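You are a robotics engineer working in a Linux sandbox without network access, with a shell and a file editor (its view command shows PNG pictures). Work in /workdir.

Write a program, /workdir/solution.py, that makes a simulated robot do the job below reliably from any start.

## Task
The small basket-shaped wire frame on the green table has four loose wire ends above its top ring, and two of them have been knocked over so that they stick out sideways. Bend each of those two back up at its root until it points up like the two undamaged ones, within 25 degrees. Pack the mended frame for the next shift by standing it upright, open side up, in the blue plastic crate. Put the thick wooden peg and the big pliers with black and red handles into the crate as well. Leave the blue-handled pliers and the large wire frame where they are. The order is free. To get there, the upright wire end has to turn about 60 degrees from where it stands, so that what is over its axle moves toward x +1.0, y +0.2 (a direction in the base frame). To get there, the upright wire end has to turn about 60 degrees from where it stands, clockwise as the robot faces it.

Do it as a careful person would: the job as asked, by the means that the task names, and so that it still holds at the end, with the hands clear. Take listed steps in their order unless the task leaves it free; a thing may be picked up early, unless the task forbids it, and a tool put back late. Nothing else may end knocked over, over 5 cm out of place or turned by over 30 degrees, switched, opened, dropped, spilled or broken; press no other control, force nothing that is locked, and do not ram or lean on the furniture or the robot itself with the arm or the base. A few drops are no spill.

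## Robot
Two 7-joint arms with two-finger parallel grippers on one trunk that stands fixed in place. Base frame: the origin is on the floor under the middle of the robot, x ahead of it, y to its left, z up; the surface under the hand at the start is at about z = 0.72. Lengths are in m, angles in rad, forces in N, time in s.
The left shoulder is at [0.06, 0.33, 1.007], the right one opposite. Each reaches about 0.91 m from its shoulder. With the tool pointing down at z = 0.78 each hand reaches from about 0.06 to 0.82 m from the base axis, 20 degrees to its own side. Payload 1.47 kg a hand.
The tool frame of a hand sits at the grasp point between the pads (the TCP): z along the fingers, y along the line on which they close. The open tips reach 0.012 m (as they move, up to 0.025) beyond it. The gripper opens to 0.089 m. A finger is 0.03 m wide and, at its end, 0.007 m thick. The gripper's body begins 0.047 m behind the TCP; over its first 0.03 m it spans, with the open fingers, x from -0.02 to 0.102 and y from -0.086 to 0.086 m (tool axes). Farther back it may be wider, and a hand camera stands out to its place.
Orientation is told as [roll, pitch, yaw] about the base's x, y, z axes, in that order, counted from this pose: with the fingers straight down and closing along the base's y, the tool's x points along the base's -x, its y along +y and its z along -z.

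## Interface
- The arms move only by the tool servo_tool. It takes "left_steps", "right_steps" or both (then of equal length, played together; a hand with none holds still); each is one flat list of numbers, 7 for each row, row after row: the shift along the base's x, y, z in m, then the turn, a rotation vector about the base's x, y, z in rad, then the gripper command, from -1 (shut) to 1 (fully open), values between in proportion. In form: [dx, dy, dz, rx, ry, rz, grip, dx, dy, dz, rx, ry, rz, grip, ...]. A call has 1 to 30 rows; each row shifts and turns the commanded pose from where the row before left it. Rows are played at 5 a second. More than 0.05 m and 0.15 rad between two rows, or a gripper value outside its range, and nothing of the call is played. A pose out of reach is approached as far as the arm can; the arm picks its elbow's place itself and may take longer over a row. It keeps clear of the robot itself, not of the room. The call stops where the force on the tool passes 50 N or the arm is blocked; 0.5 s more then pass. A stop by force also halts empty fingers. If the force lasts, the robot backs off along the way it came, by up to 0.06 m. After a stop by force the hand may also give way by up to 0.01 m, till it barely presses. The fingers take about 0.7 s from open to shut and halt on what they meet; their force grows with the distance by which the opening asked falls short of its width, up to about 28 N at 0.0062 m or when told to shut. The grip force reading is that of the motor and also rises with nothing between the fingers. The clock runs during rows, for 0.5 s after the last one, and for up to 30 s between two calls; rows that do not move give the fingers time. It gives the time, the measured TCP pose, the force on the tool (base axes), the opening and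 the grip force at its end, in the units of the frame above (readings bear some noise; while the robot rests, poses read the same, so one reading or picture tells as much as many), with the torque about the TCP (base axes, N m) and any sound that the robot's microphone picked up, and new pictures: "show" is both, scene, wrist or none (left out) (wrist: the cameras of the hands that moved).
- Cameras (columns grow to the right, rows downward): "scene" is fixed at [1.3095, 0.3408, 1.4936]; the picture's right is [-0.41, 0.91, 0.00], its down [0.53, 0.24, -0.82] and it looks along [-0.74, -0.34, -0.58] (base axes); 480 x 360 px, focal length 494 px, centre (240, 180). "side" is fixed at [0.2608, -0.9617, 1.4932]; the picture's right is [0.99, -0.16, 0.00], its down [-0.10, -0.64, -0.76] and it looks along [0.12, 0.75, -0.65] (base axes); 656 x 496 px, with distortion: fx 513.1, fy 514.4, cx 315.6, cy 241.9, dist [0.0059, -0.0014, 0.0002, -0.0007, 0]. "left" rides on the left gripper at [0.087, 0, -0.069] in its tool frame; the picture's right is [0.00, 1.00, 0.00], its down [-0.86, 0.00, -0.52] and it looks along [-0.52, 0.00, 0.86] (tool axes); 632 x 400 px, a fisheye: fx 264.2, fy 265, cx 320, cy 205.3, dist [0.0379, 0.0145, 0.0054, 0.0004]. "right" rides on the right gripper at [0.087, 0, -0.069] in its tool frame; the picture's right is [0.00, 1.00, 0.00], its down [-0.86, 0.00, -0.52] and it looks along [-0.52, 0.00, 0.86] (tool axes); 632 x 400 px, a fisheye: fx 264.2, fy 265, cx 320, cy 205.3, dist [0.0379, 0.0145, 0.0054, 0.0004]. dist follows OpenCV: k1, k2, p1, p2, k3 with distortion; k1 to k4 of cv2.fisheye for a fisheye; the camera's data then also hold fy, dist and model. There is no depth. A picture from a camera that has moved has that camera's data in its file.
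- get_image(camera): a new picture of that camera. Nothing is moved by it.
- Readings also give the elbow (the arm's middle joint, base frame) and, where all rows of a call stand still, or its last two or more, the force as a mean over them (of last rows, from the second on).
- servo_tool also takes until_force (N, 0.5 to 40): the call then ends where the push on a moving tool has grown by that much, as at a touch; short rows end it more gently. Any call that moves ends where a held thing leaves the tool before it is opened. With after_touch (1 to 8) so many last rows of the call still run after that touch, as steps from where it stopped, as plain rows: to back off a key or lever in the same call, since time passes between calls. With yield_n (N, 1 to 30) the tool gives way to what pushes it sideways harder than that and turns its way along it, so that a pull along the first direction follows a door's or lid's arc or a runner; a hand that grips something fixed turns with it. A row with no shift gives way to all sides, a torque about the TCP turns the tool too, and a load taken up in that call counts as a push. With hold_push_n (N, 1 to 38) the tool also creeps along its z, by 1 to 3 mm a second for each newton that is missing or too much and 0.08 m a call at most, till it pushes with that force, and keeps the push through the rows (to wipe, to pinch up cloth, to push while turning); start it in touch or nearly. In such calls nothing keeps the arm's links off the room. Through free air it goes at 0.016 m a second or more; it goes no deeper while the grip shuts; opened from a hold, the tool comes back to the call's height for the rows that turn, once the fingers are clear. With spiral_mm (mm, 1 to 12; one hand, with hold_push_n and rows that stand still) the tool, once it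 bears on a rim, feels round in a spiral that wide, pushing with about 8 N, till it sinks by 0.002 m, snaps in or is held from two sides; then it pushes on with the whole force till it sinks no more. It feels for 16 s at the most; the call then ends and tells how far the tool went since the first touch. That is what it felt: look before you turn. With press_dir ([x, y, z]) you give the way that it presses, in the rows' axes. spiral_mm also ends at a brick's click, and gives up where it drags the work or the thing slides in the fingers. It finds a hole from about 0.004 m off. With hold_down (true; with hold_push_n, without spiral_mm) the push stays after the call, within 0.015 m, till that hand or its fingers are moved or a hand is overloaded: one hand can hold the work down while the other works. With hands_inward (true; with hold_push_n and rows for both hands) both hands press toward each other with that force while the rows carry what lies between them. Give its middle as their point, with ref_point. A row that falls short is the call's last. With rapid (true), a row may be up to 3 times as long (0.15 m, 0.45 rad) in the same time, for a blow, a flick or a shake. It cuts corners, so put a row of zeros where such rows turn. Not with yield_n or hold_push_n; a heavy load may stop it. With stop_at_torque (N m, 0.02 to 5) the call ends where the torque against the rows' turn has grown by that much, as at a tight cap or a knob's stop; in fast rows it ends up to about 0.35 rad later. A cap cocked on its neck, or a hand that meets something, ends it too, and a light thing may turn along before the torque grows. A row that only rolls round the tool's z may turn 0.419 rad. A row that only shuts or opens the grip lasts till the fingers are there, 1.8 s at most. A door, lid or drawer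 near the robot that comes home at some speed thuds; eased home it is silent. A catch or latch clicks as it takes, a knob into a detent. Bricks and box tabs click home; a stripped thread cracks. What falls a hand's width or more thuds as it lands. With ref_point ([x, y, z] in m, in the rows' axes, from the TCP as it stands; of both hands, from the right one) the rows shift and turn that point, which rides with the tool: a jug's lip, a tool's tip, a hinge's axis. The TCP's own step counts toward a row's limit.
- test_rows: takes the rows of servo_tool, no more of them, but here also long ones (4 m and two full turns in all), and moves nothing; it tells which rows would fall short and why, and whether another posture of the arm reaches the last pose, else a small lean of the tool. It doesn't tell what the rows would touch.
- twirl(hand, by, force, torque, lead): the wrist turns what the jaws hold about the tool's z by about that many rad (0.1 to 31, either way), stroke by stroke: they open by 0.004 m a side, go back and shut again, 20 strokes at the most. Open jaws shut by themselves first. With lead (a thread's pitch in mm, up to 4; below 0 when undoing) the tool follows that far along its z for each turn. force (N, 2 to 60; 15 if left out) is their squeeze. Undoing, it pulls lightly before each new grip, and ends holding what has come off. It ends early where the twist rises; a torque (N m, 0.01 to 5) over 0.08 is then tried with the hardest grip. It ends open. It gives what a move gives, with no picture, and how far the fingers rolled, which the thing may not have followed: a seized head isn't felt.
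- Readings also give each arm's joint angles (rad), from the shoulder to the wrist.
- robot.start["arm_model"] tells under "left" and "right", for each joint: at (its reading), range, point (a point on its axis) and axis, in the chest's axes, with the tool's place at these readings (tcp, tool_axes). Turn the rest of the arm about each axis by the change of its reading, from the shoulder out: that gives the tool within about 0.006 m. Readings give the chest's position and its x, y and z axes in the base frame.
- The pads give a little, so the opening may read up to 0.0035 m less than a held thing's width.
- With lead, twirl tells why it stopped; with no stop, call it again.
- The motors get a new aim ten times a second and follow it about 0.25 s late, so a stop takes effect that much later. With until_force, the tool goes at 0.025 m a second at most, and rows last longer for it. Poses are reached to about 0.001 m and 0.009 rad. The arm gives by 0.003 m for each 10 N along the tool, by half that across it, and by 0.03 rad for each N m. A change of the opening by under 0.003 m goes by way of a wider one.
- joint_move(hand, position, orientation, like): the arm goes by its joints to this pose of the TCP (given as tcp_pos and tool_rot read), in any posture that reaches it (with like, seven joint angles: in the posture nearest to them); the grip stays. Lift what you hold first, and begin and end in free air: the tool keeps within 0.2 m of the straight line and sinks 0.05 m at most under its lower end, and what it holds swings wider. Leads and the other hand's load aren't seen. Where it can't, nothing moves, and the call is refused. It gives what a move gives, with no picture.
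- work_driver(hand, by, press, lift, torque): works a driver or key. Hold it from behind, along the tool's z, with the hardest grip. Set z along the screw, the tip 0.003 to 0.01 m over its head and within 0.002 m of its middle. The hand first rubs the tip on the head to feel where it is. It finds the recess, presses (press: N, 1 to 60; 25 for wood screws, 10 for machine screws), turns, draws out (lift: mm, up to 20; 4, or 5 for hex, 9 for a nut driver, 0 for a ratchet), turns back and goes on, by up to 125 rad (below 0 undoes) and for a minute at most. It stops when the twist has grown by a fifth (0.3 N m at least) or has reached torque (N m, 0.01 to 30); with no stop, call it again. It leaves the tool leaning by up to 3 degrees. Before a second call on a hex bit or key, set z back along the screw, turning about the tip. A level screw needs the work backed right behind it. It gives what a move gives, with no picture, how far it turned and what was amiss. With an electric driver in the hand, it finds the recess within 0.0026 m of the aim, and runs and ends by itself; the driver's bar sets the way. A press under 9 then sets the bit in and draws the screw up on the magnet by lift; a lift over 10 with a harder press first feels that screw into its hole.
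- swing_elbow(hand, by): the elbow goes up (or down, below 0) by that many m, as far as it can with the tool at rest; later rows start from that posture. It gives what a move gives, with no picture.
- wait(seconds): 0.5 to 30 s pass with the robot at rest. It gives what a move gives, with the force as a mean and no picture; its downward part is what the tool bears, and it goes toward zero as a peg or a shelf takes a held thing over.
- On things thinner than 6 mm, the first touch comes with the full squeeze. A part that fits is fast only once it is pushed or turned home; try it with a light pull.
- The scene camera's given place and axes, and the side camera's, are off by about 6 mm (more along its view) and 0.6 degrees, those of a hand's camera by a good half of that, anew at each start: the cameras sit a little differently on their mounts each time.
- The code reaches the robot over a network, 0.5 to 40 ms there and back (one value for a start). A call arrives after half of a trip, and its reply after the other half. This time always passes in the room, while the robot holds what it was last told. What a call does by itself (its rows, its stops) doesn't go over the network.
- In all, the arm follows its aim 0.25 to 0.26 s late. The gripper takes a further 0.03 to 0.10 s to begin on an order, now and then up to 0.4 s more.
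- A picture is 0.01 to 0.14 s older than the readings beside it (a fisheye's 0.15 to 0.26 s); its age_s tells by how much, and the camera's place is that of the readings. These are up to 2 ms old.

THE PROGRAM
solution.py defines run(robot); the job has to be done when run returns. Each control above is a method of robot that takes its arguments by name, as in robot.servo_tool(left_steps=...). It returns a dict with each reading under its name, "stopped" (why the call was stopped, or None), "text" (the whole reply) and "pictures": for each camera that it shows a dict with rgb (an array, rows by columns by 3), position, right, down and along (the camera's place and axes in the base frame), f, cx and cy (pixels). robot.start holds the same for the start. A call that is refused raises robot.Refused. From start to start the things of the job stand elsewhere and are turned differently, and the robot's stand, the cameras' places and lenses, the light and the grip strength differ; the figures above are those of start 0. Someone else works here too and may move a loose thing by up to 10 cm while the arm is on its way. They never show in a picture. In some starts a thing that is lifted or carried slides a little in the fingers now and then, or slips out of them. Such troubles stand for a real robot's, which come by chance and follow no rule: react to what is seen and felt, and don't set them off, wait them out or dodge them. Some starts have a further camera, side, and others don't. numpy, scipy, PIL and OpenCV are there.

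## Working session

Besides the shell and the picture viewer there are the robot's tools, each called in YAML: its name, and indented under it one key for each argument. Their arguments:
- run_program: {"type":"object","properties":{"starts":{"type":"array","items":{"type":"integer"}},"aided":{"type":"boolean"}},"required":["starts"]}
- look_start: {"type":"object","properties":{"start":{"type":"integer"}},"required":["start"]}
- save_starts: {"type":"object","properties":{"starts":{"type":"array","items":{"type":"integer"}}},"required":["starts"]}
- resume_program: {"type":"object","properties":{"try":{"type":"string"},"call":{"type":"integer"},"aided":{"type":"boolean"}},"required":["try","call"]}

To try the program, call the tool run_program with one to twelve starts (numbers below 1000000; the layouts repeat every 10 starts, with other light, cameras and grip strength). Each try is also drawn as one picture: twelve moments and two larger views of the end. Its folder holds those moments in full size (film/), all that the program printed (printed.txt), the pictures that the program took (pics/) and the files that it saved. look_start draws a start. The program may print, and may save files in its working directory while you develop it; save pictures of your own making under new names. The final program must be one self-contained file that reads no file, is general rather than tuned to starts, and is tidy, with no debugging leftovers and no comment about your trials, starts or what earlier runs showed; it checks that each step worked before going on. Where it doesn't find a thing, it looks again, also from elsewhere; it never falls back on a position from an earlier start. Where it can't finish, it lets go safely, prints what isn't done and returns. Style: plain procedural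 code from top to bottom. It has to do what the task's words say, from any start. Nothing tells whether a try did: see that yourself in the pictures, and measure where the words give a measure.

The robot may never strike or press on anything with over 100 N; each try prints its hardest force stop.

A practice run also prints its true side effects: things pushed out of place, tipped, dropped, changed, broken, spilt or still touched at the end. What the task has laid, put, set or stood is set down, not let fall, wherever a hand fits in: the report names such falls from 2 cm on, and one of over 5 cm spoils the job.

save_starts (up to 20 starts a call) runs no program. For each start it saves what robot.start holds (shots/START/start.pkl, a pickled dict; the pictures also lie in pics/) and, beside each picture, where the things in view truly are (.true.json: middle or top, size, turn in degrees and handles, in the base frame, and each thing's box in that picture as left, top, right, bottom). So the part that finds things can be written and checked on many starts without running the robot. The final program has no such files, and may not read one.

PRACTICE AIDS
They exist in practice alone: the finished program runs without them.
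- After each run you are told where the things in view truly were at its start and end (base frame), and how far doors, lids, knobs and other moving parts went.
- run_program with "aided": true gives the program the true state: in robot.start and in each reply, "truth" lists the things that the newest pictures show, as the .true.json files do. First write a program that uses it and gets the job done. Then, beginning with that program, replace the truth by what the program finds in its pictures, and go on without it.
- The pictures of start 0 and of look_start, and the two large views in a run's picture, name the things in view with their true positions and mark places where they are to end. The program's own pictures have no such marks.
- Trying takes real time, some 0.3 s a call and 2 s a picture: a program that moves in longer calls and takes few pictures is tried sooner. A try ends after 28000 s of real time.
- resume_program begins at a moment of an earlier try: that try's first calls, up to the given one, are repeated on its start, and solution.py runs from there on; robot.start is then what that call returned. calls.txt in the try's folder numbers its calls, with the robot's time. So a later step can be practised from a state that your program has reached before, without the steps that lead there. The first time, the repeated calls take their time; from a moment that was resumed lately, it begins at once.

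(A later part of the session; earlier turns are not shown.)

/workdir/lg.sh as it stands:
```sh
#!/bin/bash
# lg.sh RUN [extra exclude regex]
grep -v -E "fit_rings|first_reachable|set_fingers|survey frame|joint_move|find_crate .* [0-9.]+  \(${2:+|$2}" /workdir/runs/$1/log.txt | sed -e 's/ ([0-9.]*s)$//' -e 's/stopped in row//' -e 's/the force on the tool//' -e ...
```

run_program:
  starts: [31,32,33,34,35,36,37,38,39,40]

```text
start 31: the program ran to its end; ended at 493 s after 289 calls; force stops 0; side effects: none; picture: runs/027_start31/film.png
truly, at the start (base frame, m): small started wire frame middle [0.64, 0.05, 0.77], turned 180.0 degrees; crate top [0.681, 0.359, 0.733], turned 180.0 degrees; thick wooden mandrel middle [0.737, -0.137, 0.78], turned -18.0 degrees; combination pliers middle [0.397, -0.518, 0.728], turned 86.0 degrees; raised wire end tip middle [0.614, -0.393, 0.987], turned to -0.0 degrees (shut 0.0, open 178.0); raised wire end middle middle [0.595, -0.408, 0.977], turned to 0.0 degrees (shut 0.0, open 178.0); small blue pliers middle [0.419, 0.1, 0.727], turned -85.0 degrees; pliers handle middle [0.443, 0.112, 0.726], turned to 6.0 degrees (shut 0.0, open 32.0)
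truly, at the end (base frame, m): small started wire frame middle [0.75, 0.359, 0.784], turned -149.0 degrees; crate top [0.681, 0.359, 0.733], turned 180.0 degrees; thick wooden mandrel middle [0.548, 0.395, 0.793], turned 12.0 degrees; combination pliers middle [0.63, 0.373, 0.742], turned 91.0 degrees; raised wire end middle [0.58, -0.417, 0.966], turned to -0.0 degrees (shut 0.0, open 178.0); raised wire end middle middle [0.595, -0.408, 0.977], turned to 0.0 degrees (shut 0.0, open 178.0); raised wire end tip middle [0.614, -0.393, 0.987], turned to -0.0 degrees (shut 0.0, open 178.0); middle cut length of wire middle [0.439, 0.43, 0.721]
truly, parts that move: raised wire end tip turns from 0 (shut) to 178 (open) degrees: -0 at the start, -0 to -0 on the way, -0 at the end; raised wire end middle turns from 0 (shut) to 178 (open) degrees: 0 at the start, 0 to 0 on the way, 0 at the end; pliers handle turns from 0 (shut) to 32 (open) degrees: 6 at the start, -0 to 6 on the way, 0 at the end; pliers handle turns from 0 (shut) to 32 (open) degrees: 1 at the start, 1 to 1 on the way, 1 at the end; pliers handle turns from 0 (shut) to 32 (open) degrees: 6 at the start, 6 to 6 on the way, 6 at the end; upright wire end tip turns from 0 (shut) to 178 (open) degrees: -0 at the start, -0 to -0 on the way, -0 at the end; upright wire end middle turns from 0 (shut) to 178 (open) degrees: 0 at the start, 0 to 0 on the way, 0 at the end; upright wire end tip turns from 0 (shut) to 178 (open) degrees: -0 at the start, -0 to -0 on the way, -0 at the end

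start 32: the program ran to its end; ended at 952 s after 612 calls; force stops 17, the hardest at 80 N; side effects: small pliers on the floor; crate was pushed out of place; s hook was pushed out of place; small pliers was pushed out of place; s hook was pushed out of place; binding wire was pushed out of place; picture: runs/027_start32/film.png
truly, at the start (base frame, m): small started wire frame middle [0.59, 0.0, 0.77], turned 180.0 degrees; crate top [0.631, 0.309, 0.733], turned 180.0 degrees; thick wooden mandrel middle [0.625, -0.155, 0.78], turned -143.0 degrees; combination pliers middle [0.364, -0.282, 0.728], turned -82.0 degrees; upright wire end tip middle [0.556, 0.141, 0.85], turned to -0.0 degrees (shut 0.0, open 178.0); upright wire end middle middle [0.563, 0.113, 0.836], turned to 0.0 degrees (shut 0.0, open 178.0); raised wire end tip middle [0.564, -0.443, 0.987], turned to -0.0 degrees (shut 0.0, open 178.0); raised wire end middle middle [0.545, -0.458, 0.977], turned to 0.0 degrees (shut 0.0, open 178.0); small blue pliers middle [0.369, 0.05, 0.727], turned -85.0 degrees; pliers handle middle [0.393, 0.062, 0.726], turned to 6.0 degrees (shut 0.0, open 32.0); pliers handle middle [0.388, -0.264, 0.728], turned to 1.0 degrees (shut 0.0, open 32.0); upright wire end tip middle [0.677, 0.021, 0.882], turned to -0.0 degrees (shut 0.0, open 178.0); short cut length of wire middle [0.354, 0.36, 0.721]
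truly, at the end (base frame, m): small started wire frame middle [0.313, 0.142, 0.792], turned -58.0 degrees; crate top [0.319, 0.072, 0.734], turned -91.0 degrees; thick wooden mandrel middle [0.705, -0.292, 0.74], turned 75.0 degrees; combination pliers middle [0.396, 0.032, 0.742], turned -79.0 degrees; raised wire end middle [0.53, -0.467, 0.966], turned to -0.0 degrees (shut 0.0, open 178.0); raised wire end middle middle [0.545, -0.458, 0.977], turned to 0.0 degrees (shut 0.0, open 178.0); raised wire end tip middle [0.564, -0.443, 0.987], turned to -0.0 degrees (shut 0.0, open 178.0); straight wire end tip middle [0.543, -0.348, 0.869], turned to -0.0 degrees (shut 0.0, open 178.0); upright wire end tip middle [0.239, 0.213, 0.892], turned to 0.0 degrees (shut 0.0, open 178.0); steel parts dish middle [0.38, 0.73, 0.741], turned 180.0 degrees; wire S-hook middle [0.46, 0.62, 0.722], turned -55.0 degrees; long cut length of wire middle [0.311, 0.39, 0.721]; middle cut length of wire middle [0.373, 0.389, 0.721]
truly, parts that move: upright wire end tip turns from 0 (shut) to 178 (open) degrees: -0 at the start, -0 to -0 on the way, -0 at the end; upright wire end middle turns from 0 (shut) to 178 (open) degrees: 0 at the start, -1.4 to 2.4 on the way, -0 at the end; raised wire end tip turns from 0 (shut) to 178 (open) degrees: -0 at the start, -0 to -0 on the way, -0 at the end; raised wire end middle turns from 0 (shut) to 178 (open) degrees: 0 at the start, 0 to 0 on the way, 0 at the end; pliers handle turns from 0 (shut) to 32 (open) degrees: 6 at the start, 6 to 6 on the way, 6 at the end; pliers handle turns from 0 (shut) to 32 (open) degrees: 1 at the start, 1 to 1 on the way, 1 at the end; upright wire end tip turns from 0 (shut) to 178 (open) degrees: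 -0 at the start, -0 to -0 on the way, -0 at the end; pliers handle turns from 0 (shut) to 32 (open) degrees: 6 at the start, -0 to 6 on the way, 0.3 at the end
at 69 N (the readings are from after the stop); the commanded pose is now the measured one
Trouble: the right hand was stopped: stopped in row 9 (right hand): the force on the tool passed its limit at 80 N (the readings are from after the stop); the commanded pose is now the measured one
Trouble: the right hand was stopped: stopped in row 9 (right hand): the force on the tool passed its limit at 67 N (the readings are from after the stop); the commanded pose is now the measured one
Trouble: the right hand was stopped: stopped in row 9 (right hand): the force on the tool passed its limit at 67 N (the readings are from after the stop); the commanded pose is now the measured one
Trouble: the right hand was stopped: stopped in row 9 (right hand): the force on the tool passed its limit at 77 N (the readings are from after the stop); the commanded pose is now the measured one
Trouble: the right hand was stopped: stopped in row 9 (right hand): the force on the tool passed its limit at 57 N (the readings are from after the stop); the commanded pose is now the measured one
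Trouble: the right hand was stopped: stopped in row 9 (right hand): the force on the tool passed its limit at 68 N (the readings are from after the stop); the commanded pose is now the measured one
Trouble: the right hand was stopped: stopped in row 9 (right hand): the force on the tool passed its limit at 71 N (the readings are from after the stop); the commanded pose is now the measured one
Trouble: the right hand was stopped: stopped in row 7 (right hand): the force on the tool passed its limit at 53 N (the readings are from after the stop); the commanded pose is now the measured one
Trouble: the right hand was stopped: stopped in row 3 (right hand): the force on the tool passed its limit at 55 N (the readings are from after the stop); the commanded pose is now the measured one
Trouble: the crate is no longer where it was
Trouble: no picture shows the frame
Trouble: neither hand gets at the peg
Trouble: neither hand gets at the peg
Trouble: neither hand gets at the peg
Trouble: neither hand gets at the peg
Trouble: no picture shows the frame
Trouble: no picture shows the frame
Trouble: no picture shows the frame
Trouble: neither hand gets at the peg
Trouble: neither hand gets at the peg
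Trouble: neither hand gets at the peg
Trouble: neither hand gets at the peg
Trouble: no picture shows the frame
Not done: packing the peg
Not done: packing the frame
Not done: the wire ends do not all stand up

start 33: the program crashed; ended at 254 s after 148 calls; force stops 0; side effects: none; picture: runs/027_start33/film.png
truly, at the start (base frame, m): small started wire frame middle [0.54, 0.0, 0.77], turned 180.0 degrees; crate top [0.581, 0.309, 0.733], turned 180.0 degrees; thick wooden mandrel middle [0.574, -0.229, 0.78], turned 136.0 degrees; combination pliers middle [0.298, -0.547, 0.728], turned -63.0 degrees; raised wire end tip middle [0.514, -0.443, 0.987], turned to -0.0 degrees (shut 0.0, open 178.0); raised wire end middle middle [0.495, -0.458, 0.977], turned to 0.0 degrees (shut 0.0, open 178.0); raised wire end middle [0.48, -0.467, 0.966], turned to -0.0 degrees (shut 0.0, open 178.0); pliers handle middle [0.343, 0.062, 0.726], turned to 6.0 degrees (shut 0.0, open 32.0); small blue pliers middle [0.319, 0.05, 0.727], turned -85.0 degrees; plastic crate middle [0.581, 0.308, 0.806], turned 180.0 degrees; short cut length of wire middle [0.304, 0.36, 0.721]
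truly, at the end (base frame, m): small started wire frame middle [0.524, -0.062, 0.77], turned -107.0 degrees; crate top [0.598, 0.276, 0.733], turned -178.0 degrees; thick wooden mandrel middle [0.574, -0.229, 0.78], turned 136.0 degrees; combination pliers middle [0.53, 0.259, 0.741], turned -87.0 degrees; upright wire end middle middle [0.529, 0.026, 0.852], turned to 0.0 degrees (shut 0.0, open 178.0); upright wire end middle [0.529, 0.025, 0.828], turned to -0.0 degrees (shut 0.0, open 178.0); upright wire end tip middle [0.434, -0.056, 0.886], turned to 0.2 degrees (shut 0.0, open 178.0); upright wire end middle middle [0.436, -0.056, 0.854], turned to -0.4 degrees (shut 0.0, open 178.0); upright wire end middle middle [0.517, -0.174, 0.833], turned to -0.0 degrees (shut 0.0, open 178.0); upright wire end tip middle [0.516, -0.199, 0.845], turned to -0.0 degrees (shut 0.0, open 178.0); raised wire end middle [0.48, -0.467, 0.966], turned to -0.0 degrees (shut 0.0, open 178.0); raised wire end middle middle [0.495, -0.458, 0.977], turned to 0.0 degrees (shut 0.0, open 178.0); long piece of binding wire middle [0.707, 0.095, 0.721]; raised wire end tip middle [0.514, -0.443, 0.987], turned to -0.0 degrees (shut 0.0, open 178.0); straight wire end tip middle [0.493, -0.348, 0.869], turned to -0.0 degrees (shut 0.0, open 178.0); pliers handle middle [0.343, 0.062, 0.726], turned to 6.0 degrees (shut 0.0, open 32.0)
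truly, parts that move: raised wire end tip turns from 0 (shut) to 178 (open) degrees: -0 at the start, -0 to -0 on the way, -0 at the end; raised wire end middle turns from 0 (shut) to 178 (open) degrees: 0 at the start, 0 to 0 on the way, 0 at the end; raised wire end turns from 0 (shut) to 178 (open) degrees: -0 at the start, -0 to -0 on the way, -0 at the end; pliers handle turns from 0 (shut) to 32 (open) degrees: 6 at the start, -0 to 6 on the way, 6 at the end; pliers handle turns from 0 (shut) to 32 (open) degrees: 1 at the start, 1 to 1 on the way, 1 at the end; pliers handle turns from 0 (shut) to 32 (open) degrees: 6 at the start, 6 to 6 on the way, 6 at the end; short hooked wire end middle turns from 0 (shut) to 178 (open) degrees: 0 at the start, 0 to 0 on the way, 0 at the end; short hooked wire end tip turns from 0 (shut) to 178 (open) degrees: -0 at the start, -0 to -0 on the way, -0 at the end
Traceback (most recent call last):
  File "solution.py", line 1416, in run
    try: _run(spy)
         ~~~~^^^^^
  File "solution.py", line 1325, in run
    mend(robot)
    ~~~~^^^^^^^
  File "solution.py", line 1284, in mend
    return attempts(robot, step, 14)
  File "solution.py", line 1218, in attempts
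    if step():
       ~~~~^^
  File "solution.py", line 1272, in step
    locate(robot, "frame")
    ~~~~~~^^^^^^^^^^^^^^^^
  File "solution.py", line 1383, in g
    try: r = f(*a, **k)
             ~^^^^^^^^^
  File "solution.py", line 856, in locate
    use(robot, hand)
    ~~~^^^^^^^^^^^^^
  File "solution.py", line 739, in use
    unwind(robot, hand)
    ~~~~~~^^^^^^^^^^^^^
  File "solution.py", line 717, in unwind
    NOW.update(robot.joint_move(hand=hand, position=NOW[hand + "_tcp_pos"], orientation=NOW[hand + "_tool_rot"],
               ~~~~~~~~~~~~~~~~^^^^^^^^^^^^^^^^^^^^^^^^^^^^^^^^^^^^^^^^^^^^^^^^^^^^^^^^^^^^^^^^^^^^^^^^^^^^^^^^^
  File "solution.py", line 1356, in call
    if r.get("stopped"): log("  call", self.n, r["stopped"][:85], r.get([y for y in kw if "steps" in y][0][:-6] + "_tcp_pos"), {x: r.get(x) for x in r if "force" in x and x[0] == [y for y in kw if "steps" in y][0][0]})
                                                                        ~~~~~~~~~~~~~~~~~~~~~~~~~~~~~~~^^^
IndexError: list index out of range

start 34: the program ran to its end; ended at 452 s after 269 calls; force stops 0; side effects: none; picture: runs/027_start34/film.png
truly, at the start (base frame, m): small started wire frame middle [0.54, 0.0, 0.77], turned 180.0 degrees; crate top [0.581, 0.309, 0.733], turned 180.0 degrees; thick wooden mandrel middle [0.529, -0.196, 0.78], turned 122.0 degrees; combination pliers middle [0.261, -0.501, 0.728], turned -91.0 degrees; raised wire end tip middle [0.514, -0.443, 0.987], turned to -0.0 degrees (shut 0.0, open 178.0); raised wire end middle middle [0.495, -0.458, 0.977], turned to 0.0 degrees (shut 0.0, open 178.0); pliers handle middle [0.343, 0.062, 0.726], turned to 6.0 degrees (shut 0.0, open 32.0); small blue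 pliers middle [0.319, 0.05, 0.727], turned -85.0 degrees; plastic crate middle [0.581, 0.308, 0.806], turned 180.0 degrees
truly, at the end (base frame, m): small started wire frame middle [0.654, 0.31, 0.784], turned -148.0 degrees; crate top [0.581, 0.309, 0.733], turned 180.0 degrees; thick wooden mandrel middle [0.452, 0.286, 0.793], turned 47.0 degrees; combination pliers middle [0.513, 0.294, 0.741], turned -89.0 degrees; raised wire end middle [0.48, -0.467, 0.966], turned to -0.0 degrees (shut 0.0, open 178.0); raised wire end middle middle [0.495, -0.458, 0.977], turned to 0.0 degrees (shut 0.0, open 178.0); raised wire end tip middle [0.514, -0.443, 0.987], turned to -0.0 degrees (shut 0.0, open 178.0); short hooked wire end middle middle [0.682, -0.51, 0.988], turned to 0.0 degrees (shut 0.0, open 178.0); upright wire end tip middle [0.592, 0.369, 0.9], turned to 0.5 degrees (shut 0.0, open 178.0); short hooked wire end tip middle [0.693, -0.511, 0.997], turned to -0.0 degrees (shut 0.0, open 178.0); large wire frame middle [0.606, -0.516, 0.87], turned 180.0 degrees; wire S-hook middle [0.41, 0.62, 0.722], turned -55.0 degrees; steel parts dish middle [0.33, 0.73, 0.741], turned 180.0 degrees; upright wire end middle middle [0.592, 0.369, 0.868], turned to 0.2 degrees (shut 0.0, open 178.0); long cut length of wire middle [0.27, 0.395, 0.721]; middle cut length of wire middle [0.339, 0.38, 0.721]
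truly, parts that move: raised wire end tip turns from 0 (shut) to 178 (open) degrees: -0 at the start, -0 to -0 on the way, -0 at the end; raised wire end middle turns from 0 (shut) to 178 (open) degrees: 0 at the start, 0 to 0 on the way, 0 at the end; pliers handle turns from 0 (shut) to 32 (open) degrees: 6 at the start, -0 to 6 on the way, -0 at the end; pliers handle turns from 0 (shut) to 32 (open) degrees: 6 at the start, 6 to 6 on the way, 6 at the end; pliers handle turns from 0 (shut) to 32 (open) degrees: 1 at the start, 1 to 1 on the way, 1 at the end; short hooked wire end middle turns from 0 (shut) to 178 (open) degrees: 0 at the start, 0 to 0 on the way, 0 at the end; short hooked wire end tip turns from 0 (shut) to 178 (open) degrees: -0 at the start, -0 to -0 on the way, -0 at the end; long hooked wire end tip turns from 0 (shut) to 178 (open) degrees: 0 at the start, 0 to 0 on the way, 0 at the end

start 35: the program ran to its end; ended at 450 s after 267 calls; force stops 0; side effects: none; picture: runs/027_start35/film.png
truly, at the start (base frame, m): small started wire frame middle [0.66, -0.125, 0.77], turned 164.0 degrees; crate top [0.711, 0.233, 0.733], turned 173.0 degrees; thick wooden mandrel middle [0.415, -0.231, 0.78], turned -4.0 degrees; combination pliers middle [0.394, -0.612, 0.728], turned -94.0 degrees
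truly, at the end (base frame, m): small started wire frame middle [0.782, 0.223, 0.784], turned -157.0 degrees; crate top [0.712, 0.233, 0.733], turned 173.0 degrees; thick wooden mandrel middle [0.577, 0.283, 0.793], turned -33.0 degrees; combination pliers middle [0.67, 0.245, 0.742], turned 83.0 degrees; raised wire end middle [0.58, -0.517, 0.966], turned to -0.0 degrees (shut 0.0, open 178.0); raised wire end middle middle [0.595, -0.508, 0.977], turned to 0.0 degrees (shut 0.0, open 178.0); raised wire end tip middle [0.614, -0.493, 0.987], turned to -0.0 degrees (shut 0.0, open 178.0); steel parts dish middle [0.43, 0.68, 0.741], turned 180.0 degrees
truly, parts that move: pliers handle turns from 0 (shut) to 32 (open) degrees: 1 at the start, 0 to 6 on the way, 0 at the end; pliers handle turns from 0 (shut) to 32 (open) degrees: 6 at the start, 6 to 6 on the way, 6 at the end; pliers handle turns from 0 (shut) to 32 (open) degrees: 1 at the start, 1 to 1 on the way, 1 at the end; raised wire end turns from 0 (shut) to 178 (open) degrees: -0 at the start, -0 to -0 on the way, -0 at the end; raised wire end middle turns from 0 (shut) to 178 (open) degrees: 0 at the start, 0 to 0 on the way, 0 at the end; raised wire end tip turns from 0 (shut) to 178 (open) degrees: -0 at the start, -0 to -0 on the way, -0 at the end; short hooked wire end middle turns from 0 (shut) to 178 (open) degrees: 0 at the start, 0 to 0 on the way, 0 at the end; upright wire end tip turns from 0 (shut) to 178 (open) degrees: -0 at the start, -0 to -0 on the way, -0 at the end

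start 36: the program ran to its end; ended at 635 s after 441 calls; force stops 0; side effects: none; picture: runs/027_start36/film.png
truly, at the start (base frame, m): small started wire frame middle [0.54, 0.05, 0.77], turned 180.0 degrees; crate top [0.581, 0.359, 0.733], turned 180.0 degrees; thick wooden mandrel middle [0.571, -0.105, 0.78], turned 142.0 degrees; combination pliers middle [0.315, -0.305, 0.728], turned -89.0 degrees; upright wire end middle middle [0.513, 0.163, 0.836], turned to 0.0 degrees (shut 0.0, open 178.0)
truly, at the end (base frame, m): small started wire frame middle [0.653, 0.357, 0.784], turned -149.0 degrees; crate top [0.581, 0.359, 0.733], turned 180.0 degrees; thick wooden mandrel middle [0.449, 0.395, 0.793], turned 52.0 degrees; combination pliers middle [0.513, 0.345, 0.741], turned -91.0 degrees; raised wire end middle [0.48, -0.417, 0.966], turned to -0.0 degrees (shut 0.0, open 178.0); raised wire end middle middle [0.495, -0.408, 0.977], turned to 0.0 degrees (shut 0.0, open 178.0); raised wire end tip middle [0.514, -0.393, 0.987], turned to -0.0 degrees (shut 0.0, open 178.0); upright wire end tip middle [0.591, 0.419, 0.9], turned to 0.1 degrees (shut 0.0, open 178.0); straight wire end tip middle [0.493, -0.298, 0.869], turned to -0.0 degrees (shut 0.0, open 178.0); upright wire end middle middle [0.592, 0.419, 0.868], turned to 0.2 degrees (shut 0.0, open 178.0); straight wire end middle middle [0.499, -0.304, 0.86], turned to -0.0 degrees (shut 0.0, open 178.0); short hooked wire end middle middle [0.682, -0.46, 0.988], turned to 0.0 degrees (shut 0.0, open 178.0); long cut length of wire middle [0.27, 0.445, 0.721]; short hooked wire end tip middle [0.693, -0.461, 0.997], turned to -0.0 degrees (shut 0.0, open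 178.0); middle cut length of wire middle [0.339, 0.43, 0.721]; large wire frame middle [0.606, -0.466, 0.87], turned 180.0 degrees
truly, parts that move: upright wire end middle turns from 0 (shut) to 178 (open) degrees: 0 at the start, 0 to 0.2 on the way, 0.2 at the end; pliers handle turns from 0 (shut) to 32 (open) degrees: 6 at the start, -0 to 6 on the way, -0 at the end; raised wire end turns from 0 (shut) to 178 (open) degrees: -0 at the start, -0 to -0 on the way, -0 at the end; raised wire end middle turns from 0 (shut) to 178 (open) degrees: 0 at the start, 0 to 0 on the way, 0 at the end; raised wire end tip turns from 0 (shut) to 178 (open) degrees: -0 at the start, -0 to -0 on the way, -0 at the end; short hooked wire end middle turns from 0 (shut) to 178 (open) degrees: 0 at the start, 0 to 0 on the way, 0 at the end; short hooked wire end tip turns from 0 (shut) to 178 (open) degrees: -0 at the start, -0 to -0 on the way, -0 at the end; upright wire end turns from 0 (shut) to 178 (open) degrees: -60 at the start, -60.1 to 1.2 on the way, 1.2 at the end
Trouble: the picture no longer shows the frame in place
Trouble: the picture no longer shows the frame in place
Trouble: the picture no longer shows the frame in place
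Trouble: the picture no longer shows the frame in place
Trouble: the left hand fell short

start 37: the program ran to its end; ended at 509 s after 292 calls; force stops 0; side effects: none; picture: runs/027_start37/film.png
truly, at the start (base frame, m): small started wire frame middle [0.567, -0.018, 0.77], turned 172.0 degrees; crate top [0.631, 0.309, 0.733], turned 180.0 degrees; thick wooden mandrel middle [0.664, -0.195, 0.78], turned 72.0 degrees; combination pliers middle [0.346, -0.542, 0.728], turned -81.0 degrees; raised wire end tip middle [0.564, -0.443, 0.987], turned to -0.0 degrees (shut 0.0, open 178.0); raised wire end middle middle [0.545, -0.458, 0.977], turned to 0.0 degrees (shut 0.0, open 178.0); small blue pliers middle [0.369, 0.05, 0.727], turned -85.0 degrees; pliers handle middle [0.393, 0.062, 0.726], turned to 6.0 degrees (shut 0.0, open 32.0)
truly, at the end (base frame, m): small started wire frame middle [0.701, 0.318, 0.784], turned -56.0 degrees; crate top [0.631, 0.309, 0.733], turned 180.0 degrees; thick wooden mandrel middle [0.504, 0.274, 0.793], turned 134.0 degrees; combination pliers middle [0.563, 0.297, 0.741], turned -89.0 degrees; raised wire end middle [0.53, -0.467, 0.966], turned to -0.0 degrees (shut 0.0, open 178.0); raised wire end middle middle [0.545, -0.458, 0.977], turned to 0.0 degrees (shut 0.0, open 178.0); raised wire end tip middle [0.564, -0.443, 0.987], turned to -0.0 degrees (shut 0.0, open 178.0); straight wire end tip middle [0.543, -0.348, 0.869], turned to -0.0 degrees (shut 0.0, open 178.0); steel parts dish middle [0.38, 0.73, 0.741], turned 180.0 degrees; long cut length of wire middle [0.32, 0.395, 0.721]; wire S-hook middle [0.46, 0.62, 0.722], turned -55.0 degrees; upright wire end tip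 middle [0.635, 0.379, 0.896], turned to -0.0 degrees (shut 0.0, open 178.0); middle cut length of wire middle [0.389, 0.38, 0.721]; short cut length of wire middle [0.354, 0.36, 0.721]
truly, parts that move: raised wire end tip turns from 0 (shut) to 178 (open) degrees: -0 at the start, -0 to -0 on the way, -0 at the end; raised wire end middle turns from 0 (shut) to 178 (open) degrees: 0 at the start, 0 to 0 on the way, 0 at the end; pliers handle turns from 0 (shut) to 32 (open) degrees: 6 at the start, -0 to 6 on the way, -0 at the end; pliers handle turns from 0 (shut) to 32 (open) degrees: 1 at the start, 1 to 1 on the way, 1 at the end; pliers handle turns from 0 (shut) to 32 (open) degrees: 6 at the start, 6 to 6 on the way, 6 at the end; raised wire end turns from 0 (shut) to 178 (open) degrees: -0 at the start, -0 to -0 on the way, -0 at the end; short hooked wire end middle turns from 0 (shut) to 178 (open) degrees: 0 at the start, 0 to 0 on the way, 0 at the end; short hooked wire end tip turns from 0 (shut) to 178 (open) degrees: -0 at the start, -0 to -0 on the way, -0 at the end

start 38: the program ran to its end; ended at 528 s after 328 calls; force stops 0; side effects: none; picture: runs/027_start38/film.png
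truly, at the start (base frame, m): small started wire frame middle [0.54, 0.0, 0.77], turned 180.0 degrees; crate top [0.581, 0.309, 0.733], turned 180.0 degrees; thick wooden mandrel middle [0.31, -0.09, 0.78], turned 34.0 degrees; combination pliers middle [0.294, -0.616, 0.728], turned -122.0 degrees; raised wire end tip middle [0.514, -0.443, 0.987], turned to -0.0 degrees (shut 0.0, open 178.0); raised wire end middle middle [0.495, -0.458, 0.977], turned to 0.0 degrees (shut 0.0, open 178.0); pliers handle middle [0.343, 0.062, 0.726], turned to 6.0 degrees (shut 0.0, open 32.0); small blue pliers middle [0.319, 0.05, 0.727], turned -85.0 degrees; plastic crate middle [0.581, 0.308, 0.806], turned 180.0 degrees; short cut length of wire middle [0.304, 0.36, 0.721]
truly, at the end (base frame, m): small started wire frame middle [0.656, 0.307, 0.784], turned -58.0 degrees; crate top [0.581, 0.309, 0.733], turned 180.0 degrees; thick wooden mandrel middle [0.453, 0.343, 0.793], turned -146.0 degrees; combination pliers middle [0.514, 0.29, 0.741], turned -90.0 degrees; raised wire end middle [0.48, -0.467, 0.966], turned to -0.0 degrees (shut 0.0, open 178.0); raised wire end middle middle [0.495, -0.458, 0.977], turned to 0.0 degrees (shut 0.0, open 178.0); raised wire end tip middle [0.514, -0.443, 0.987], turned to -0.0 degrees (shut 0.0, open 178.0); short hooked wire end middle middle [0.682, -0.51, 0.988], turned to 0.0 degrees (shut 0.0, open 178.0); upright wire end tip middle [0.591, 0.369, 0.896], turned to -0.0 degrees (shut 0.0, open 178.0); short hooked wire end tip middle [0.693, -0.511, 0.997], turned to -0.0 degrees (shut 0.0, open 178.0); large wire frame middle [0.606, -0.516, 0.87], turned 180.0 degrees; wire S-hook middle [0.41, 0.62, 0.722],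 turned -55.0 degrees; steel parts dish middle [0.33, 0.73, 0.741], turned 180.0 degrees; upright wire end middle middle [0.593, 0.368, 0.866], turned to 0.0 degrees (shut 0.0, open 178.0); long cut length of wire middle [0.27, 0.395, 0.721]; middle cut length of wire middle [0.339, 0.38, 0.721]
truly, parts that move: raised wire end tip turns from 0 (shut) to 178 (open) degrees: -0 at the start, -0 to -0 on the way, -0 at the end; raised wire end middle turns from 0 (shut) to 178 (open) degrees: 0 at the start, 0 to 0 on the way, 0 at the end; pliers handle turns from 0 (shut) to 32 (open) degrees: 6 at the start, -0 to 6 on the way, 0 at the end; pliers handle turns from 0 (shut) to 32 (open) degrees: 6 at the start, 6 to 6 on the way, 6 at the end; pliers handle turns from 0 (shut) to 32 (open) degrees: 1 at the start, 1 to 1 on the way, 1 at the end; short hooked wire end middle turns from 0 (shut) to 178 (open) degrees: 0 at the start, 0 to 0 on the way, 0 at the end; raised wire end turns from 0 (shut) to 178 (open) degrees: -0 at the start, -0 to -0 on the way, -0 at the end; short hooked wire end tip turns from 0 (shut) to 178 (open) degrees: -0 at the start, -0 to -0 on the way, -0 at the end
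Trouble: the peg could not be measured

start 39: the program ran to its end; ended at 497 s after 289 calls; force stops 0; side effects: none; picture: runs/027_start39/film.png
truly, at the start (base frame, m): small started wire frame middle [0.59, 0.0, 0.77], turned 180.0 degrees; crate top [0.631, 0.309, 0.733], turned 180.0 degrees; thick wooden mandrel middle [0.656, -0.262, 0.78], turned -155.0 degrees; combination pliers middle [0.365, -0.469, 0.728], turned 92.0 degrees; raised wire end tip middle [0.564, -0.443, 0.987], turned to -0.0 degrees (shut 0.0, open 178.0); raised wire end middle middle [0.545, -0.458, 0.977], turned to 0.0 degrees (shut 0.0, open 178.0); small blue pliers middle [0.369, 0.05, 0.727], turned -85.0 degrees; pliers handle middle [0.393, 0.062, 0.726], turned to 6.0 degrees (shut 0.0, open 32.0)
truly, at the end (base frame, m): small started wire frame middle [0.702, 0.298, 0.784], turned 122.0 degrees; crate top [0.631, 0.309, 0.733], turned 180.0 degrees; thick wooden mandrel middle [0.501, 0.272, 0.793], turned -65.0 degrees; combination pliers middle [0.579, 0.319, 0.742], turned 91.0 degrees; raised wire end middle [0.53, -0.467, 0.966], turned to -0.0 degrees (shut 0.0, open 178.0); raised wire end middle middle [0.545, -0.458, 0.977], turned to 0.0 degrees (shut 0.0, open 178.0); raised wire end tip middle [0.564, -0.443, 0.987], turned to -0.0 degrees (shut 0.0, open 178.0); straight wire end tip middle [0.543, -0.348, 0.869], turned to -0.0 degrees (shut 0.0, open 178.0); steel parts dish middle [0.38, 0.73, 0.741], turned 180.0 degrees; long cut length of wire middle [0.32, 0.395, 0.721]; wire S-hook middle [0.46, 0.62, 0.722], turned -55.0 degrees; middle cut length of wire middle [0.389, 0.38, 0.721]; short cut length of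 wire middle [0.354, 0.36, 0.721]
truly, parts that move: raised wire end tip turns from 0 (shut) to 178 (open) degrees: -0 at the start, -0 to -0 on the way, -0 at the end; raised wire end middle turns from 0 (shut) to 178 (open) degrees: 0 at the start, 0 to 0 on the way, 0 at the end; pliers handle turns from 0 (shut) to 32 (open) degrees: 6 at the start, 0 to 6 on the way, 0 at the end; pliers handle turns from 0 (shut) to 32 (open) degrees: 1 at the start, 1 to 1 on the way, 1 at the end; pliers handle turns from 0 (shut) to 32 (open) degrees: 6 at the start, 6 to 6 on the way, 6 at the end; raised wire end turns from 0 (shut) to 178 (open) degrees: -0 at the start, -0 to -0 on the way, -0 at the end; short hooked wire end middle turns from 0 (shut) to 178 (open) degrees: 0 at the start, 0 to 0 on the way, 0 at the end; long hooked wire end tip turns from 0 (shut) to 178 (open) degrees: 0 at the start, 0 to 0 on the way, 0 at the end

start 40: the program ran to its end; ended at 557 s after 336 calls; force stops 0; side effects: none; picture: runs/027_start40/film.png
truly, at the start (base frame, m): small started wire frame middle [0.64, -0.05, 0.77], turned 180.0 degrees; crate top [0.681, 0.259, 0.733], turned 180.0 degrees; thick wooden mandrel middle [0.37, -0.233, 0.78], turned 87.0 degrees; combination pliers middle [0.423, -0.469, 0.728], turned -98.0 degrees
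truly, at the end (base frame, m): small started wire frame middle [0.752, 0.256, 0.784], turned -148.0 degrees; crate top [0.681, 0.259, 0.733], turned 180.0 degrees; thick wooden mandrel middle [0.549, 0.297, 0.793], turned 177.0 degrees; combination pliers middle [0.628, 0.274, 0.742], turned 91.0 degrees; raised wire end middle [0.58, -0.517, 0.966], turned to -0.0 degrees (shut 0.0, open 178.0); raised wire end middle middle [0.595, -0.508, 0.977], turned to 0.0 degrees (shut 0.0, open 178.0); raised wire end tip middle [0.614, -0.493, 0.987], turned to -0.0 degrees (shut 0.0, open 178.0); steel parts dish middle [0.43, 0.68, 0.741], turned 180.0 degrees; wire S-hook middle [0.51, 0.57, 0.722], turned -55.0 degrees
truly, parts that move: pliers handle turns from 0 (shut) to 32 (open) degrees: 1 at the start, 0 to 32 on the way, 0 at the end; pliers handle turns from 0 (shut) to 32 (open) degrees: 6 at the start, 6 to 6 on the way, 6 at the end; pliers handle turns from 0 (shut) to 32 (open) degrees: 1 at the start, 1 to 1 on the way, 1 at the end; raised wire end turns from 0 (shut) to 178 (open) degrees: -0 at the start, -0 to -0 on the way, -0 at the end; raised wire end middle turns from 0 (shut) to 178 (open) degrees: 0 at the start, 0 to 0 on the way, 0 at the end; raised wire end tip turns from 0 (shut) to 178 (open) degrees: -0 at the start, -0 to -0 on the way, -0 at the end; short hooked wire end middle turns from 0 (shut) to 178 (open) degrees: 0 at the start, 0 to 0 on the way, 0 at the end; upright wire end tip turns from 0 (shut) to 178 (open) degrees: -0 at the start, -0 to 0.3 on the way, 0.3 at the end
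Trouble: the picture does not show the pliers between the fingers
```

```bash
cd /workdir && W=230 ./lg.sh 027_start32 'confirm|find_crate|pliers_shown|set_fingers' | head -60; grep -n joint_move runs/027_start3[23]/log.txt | cut -c1-250
```

```text
[32] #17 locate_crate crate [0.631 0.306] yaw 1 sc 0.96
[43] #25 locate frame [0.59 0. 0.72] yaw 13 sc 0.95 leans [ 4 65 67 4] sure 0.34
[46] #29 locate peg [ 0.619 -0.152 ] yaw 0 sc 0.85 standing
[49] #33 locate pliers [ 0.371 -0.276 ] yaw 277 sc 0.88 spread 0
[49] #34 plan_grasp left both handles [ 0.37 -0.26 0.74 4.84 0. 0. ] room 0.078
[64] call 41 10 (left hand): touch [0.3719, -0.2583, 0.7462] {F: [-0.6, 0.6, 0.9] g: 0.1}
[67] pick FAILED the hand met something on its way to the pliers
[76] #51 locate pliers [ 0.442 -0.288 ] yaw 312 sc 0.85 spread 0
[76] #52 plan_grasp left both handles [ 0.43 -0.27 0.74 -0.83 0. 0. ] room 0.037
[104] #65 pick pliers left w 0.0616 gf 27.7 F [-0.2, -0.8, -3.4] M [0.06, 0.07, -0.05]
[113] #68 carry left w 0.061 gf 26.3 F [-0.9, -2.8, -3.2] M [-0.34, 0.16, 0.05]
[135] #83 locate_crate crate [0.646 0.498] yaw -19 sc 0.97
[135] put FAILED the crate is no longer where it was
[139] #85 carry left w 0.061 gf 26.1 F [0.4, -0.6, -3.4] M [-0.03, 0.03, 0.0]
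[140] call 88 8 (left hand): touch [0.591, 0.5242, 0.8738] {F: [0.7, 0.0, -3.9] g: 25.3}
[145] put FAILED the pliers met something on its way into the crate
[149] #91 carry left w 0.061 gf 26.0 F [-1.2, 0.1, -3.9] M [-0.01, 0.03, -0.01]
[150] call 94 8 (left hand): touch [0.5901, 0.5253, 0.873] {F: [-0.2, 0.3, -2.9] g: 26.0}
[155] put FAILED the pliers met something on its way into the crate
[159] #97 carry left w 0.061 gf 26.2 F [0.0, 0.2, -2.4] M [0.05, 0.0, 0.0]
[160] call 100 9 (left hand): touch [0.5899, 0.5243, 0.8703] {F: [-0.9, 0.1, -3.2] g: 25.3}
[166] put FAILED the pliers met something on its way into the crate
[169] #103 carry left w 0.061 gf 25.6 F [0.4, -0.7, -3.6] M [-0.01, 0.02, 0.01]
[170] call 106 9 (left hand): touch [0.5901, 0.5261, 0.8649] {F: [0.6, 0.6, -2.7] g: 25.1}
[176] put FAILED the pliers met something on its way into the crate
[190] call 111 7 (left hand): the held thing left the tool; the commanded pose is now [0.4212, -0.2239, 0.9059] {F: [-0.3, -0.4, -1.2] g: 18.7}
[192] carry FAILED the pliers slipped out of the fingers
[192] put FAILED the pliers slipped out of the fingers
[221] #132 locate frame [ 0.629 -0.202 ] yaw 13 sc 0.77 leans [ 4 4 58 67] sure 0.23
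[221] #132 bending_spots 12 [(array([0.61, 0.02, 0.72]), (-2.443460952792061), (0.040384243301259226))]
[221] #133 plan_grasp right ring [ 0.7 -0.25 0.81 -2.13 0.07 0.12] room 0.003
[241] #144 pick frame right w 0.004 gf 25.6 F [1.3, -0.8, -0.3] M [-0.06, -0.08, -0.02]
[249] call 148 4 (right hand): passed its limit at 55 N (the re [0.4905, -0.0033, 0.8653] {F: [3.4, 0.6, 0.3] g: 25.3}
[250] carry FAILED the right hand was stopped: 4 (right hand): passed its limit at 55 N (the readings are from after the stop); the commanded pose is now the measured one
[250] put FAILED the right hand was stopped: 4 (right hand): passed its limit at 55 N (the readings are from after the stop); the commanded pose is now the measured one
[255] call 152 7 (right hand): passed its limit at 71 N (the re [0.4602, 0.0161, 0.9165] {F: [-0.3, -0.8, 2.9] g: 24.7}
[256] carry FAILED the right hand was stopped: 7 (right hand): passed its limit at 71 N (the readings are from after the stop); the commanded pose is now the measured one
[256] put FAILED the right hand was stopped: 7 (right hand): passed its limit at 71 N (the readings are from after the stop); the commanded pose is now the measured one
[258] call 155 9 (right hand): passed its limit at 73 N (the re [0.4613, 0.0161, 0.9166] {F: [-0.3, 0.1, 4.4] g: 24.2}
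[261] carry FAILED the right hand was stopped: 9 (right hand): passed its limit at 73 N (the readings are from after the stop); the commanded pose is now the measured one
[261] put FAILED the right hand was stopped: 9 (right hand): passed its limit at 73 N (the readings are from after the stop); the commanded pose is now the measured one
[263] call 158 9 (right hand): passed its limit at 72 N (the re [0.4583, 0.0173, 0.9169] {F: [-1.2, -1.2, 4.1] g: 24.4}
[266] carry FAILED the right hand was stopped: 9 (right hand): passed its limit at 72 N (the readings are from after the stop); the commanded pose is now the measured one
[266] put FAILED the right hand was stopped: 9 (right hand): passed its limit at 72 N (the readings are from after the stop); the commanded pose is now the measured one
[267] call 161 9 (right hand): passed its limit at 57 N (the re [0.4569, 0.0165, 0.9164] {F: [-1.6, -1.3, 5.1] g: 24.6}
[270] carry FAILED the right hand was stopped: 9 (right hand): passed its limit at 57 N (the readings are from after the stop); the commanded pose is now the measured one
[270] put FAILED the right hand was stopped: 9 (right hand): passed its limit at 57 N (the readings are from after the stop); the commanded pose is now the measured one
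[272] call 164 9 (right hand): passed its limit at 70 N (the re [0.4543, 0.0196, 0.9166] {F: [0.5, 0.1, -0.2] g: 24.2}
[275] carry FAILED the right hand was stopped: 9 (right hand): passed its limit at 70 N (the readings are from after the stop); the commanded pose is now the measured one
[275] put FAILED the right hand was stopped: 9 (right hand): passed its limit at 70 N (the readings are from after the stop); the commanded pose is now the measured one
[276] call 167 8 (right hand): passed its limit at 50 N (the re [0.4531, 0.0243, 0.917] {F: [-1.8, -1.3, 3.0] g: 24.8}
[279] carry FAILED the right hand was stopped: 8 (right hand): passed its limit at 50 N (the readings are from after the stop); the commanded pose is now the measured one
[279] put FAILED the right hand was stopped: 8 (right hand): passed its limit at 50 N (the readings are from after the stop); the commanded pose is now the measured one
[281] call 170 9 (right hand): passed its limit at 69 N (the re [0.4515, 0.0247, 0.9172] {F: [-2.9, -1.7, 4.4] g: 24.5}
[284] carry FAILED the right hand was stopped: 9 (right hand): passed its limit at 69 N (the readings are from after the stop); the commanded pose is now the measured one
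[284] put FAILED the right hand was stopped: 9 (right hand): passed its limit at 69 N (the readings are from after the stop); the commanded pose is now the measured one
[286] call 173 9 (right hand): passed its limit at 80 N (the re [0.4496, 0.0236, 0.9173] {F: [-2.5, -0.7, 5.0] g: 24.8}
[288] carry FAILED the right hand was stopped: 9 (right hand): passed its limit at 80 N (the readings are from after the stop); the commanded pose is now the measured one
[288] put FAILED the right hand was stopped: 9 (right hand): passed its limit at 80 N (the readings are from after the stop); the commanded pose is now the measured one
[292] call 177 9 (right hand): passed its limit at 67 N (the re [0.4663, 0.0092, 0.917] {F: [1.4, 2.1, 3.0] g: 24.2}
runs/027_start32/log.txt:183:[356]   joint_move [-0.616, -0.464, -0.103, 1.99, -0.051, 1.614, -2.456] from [1.96, 0.49, -2.848, 1.99, 0.134, 1.621, -2.656] [0.0408, 0.2361, 1.2879]
runs/027_start32/log.txt:233:[490]   joint_move [0.346, 0.333, 0.41, 1.15, -0.131, 1.677, -2.424] from [3.018, -0.597, -1.843, 1.112, -0.59, 1.801, -2.171] [0.2413, -0.298, 1.2412]
runs/027_start32/log.txt:259:[570]   joint_move [-0.653, -0.469, -0.077, 1.997, -0.037, 1.613, -2.464] from [-2.271, 1.056, 2.386, 1.915, -0.723, 2.018, -1.669] [-0.067, 0.5341, 1.1855]
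runs/027_start32/log.txt:261:[583]   joint_move [0.972, 0.325, 0.037, 1.14, -0.016, 1.676, -0.565] from [-1.391, -0.581, 1.883, 1.112, 0.562, 1.787, -0.887] [0.0796, 0.1497, 1.2432]
runs/027_start32/log.txt:298:[710]   joint_move [0.34, 0.332, 0.41, 1.154, -0.126, 1.676, -2.433] from [-1.81, -0.494, 2.065, 1.124, 0.44, 1.749, -2.754] [0.1441, 0.1858, 1.2533]
runs/027_start32/log.txt:363:[888]   joint_move [0.454, -0.585, 0.021, 2.077, 0.016, 1.649, 2.012] from [-1.279, -1.241, 0.635, 1.974, 0.757, 2.182, 0.99] [0.0138, 0.068, 1.143]
runs/027_start33/log.txt:32:[104]   joint_move [-0.576, -0.466, -0.141, 1.988, -0.061, 1.618, -2.443] from [1.963, 0.489, -2.861, 1.988, 0.134, 1.627, -2.663] [0.0375, 0.2414, 1.2881]
runs/027_start33/log.txt:35:[116]   joint_move [0.979, 0.305, 0.03, 1.164, -0.007, 1.663, -0.571] from [-1.408, -0.511, 1.997, 1.138, 0.471, 1.749, -0.841] [0.0825, 0.163, 1.2513]
```

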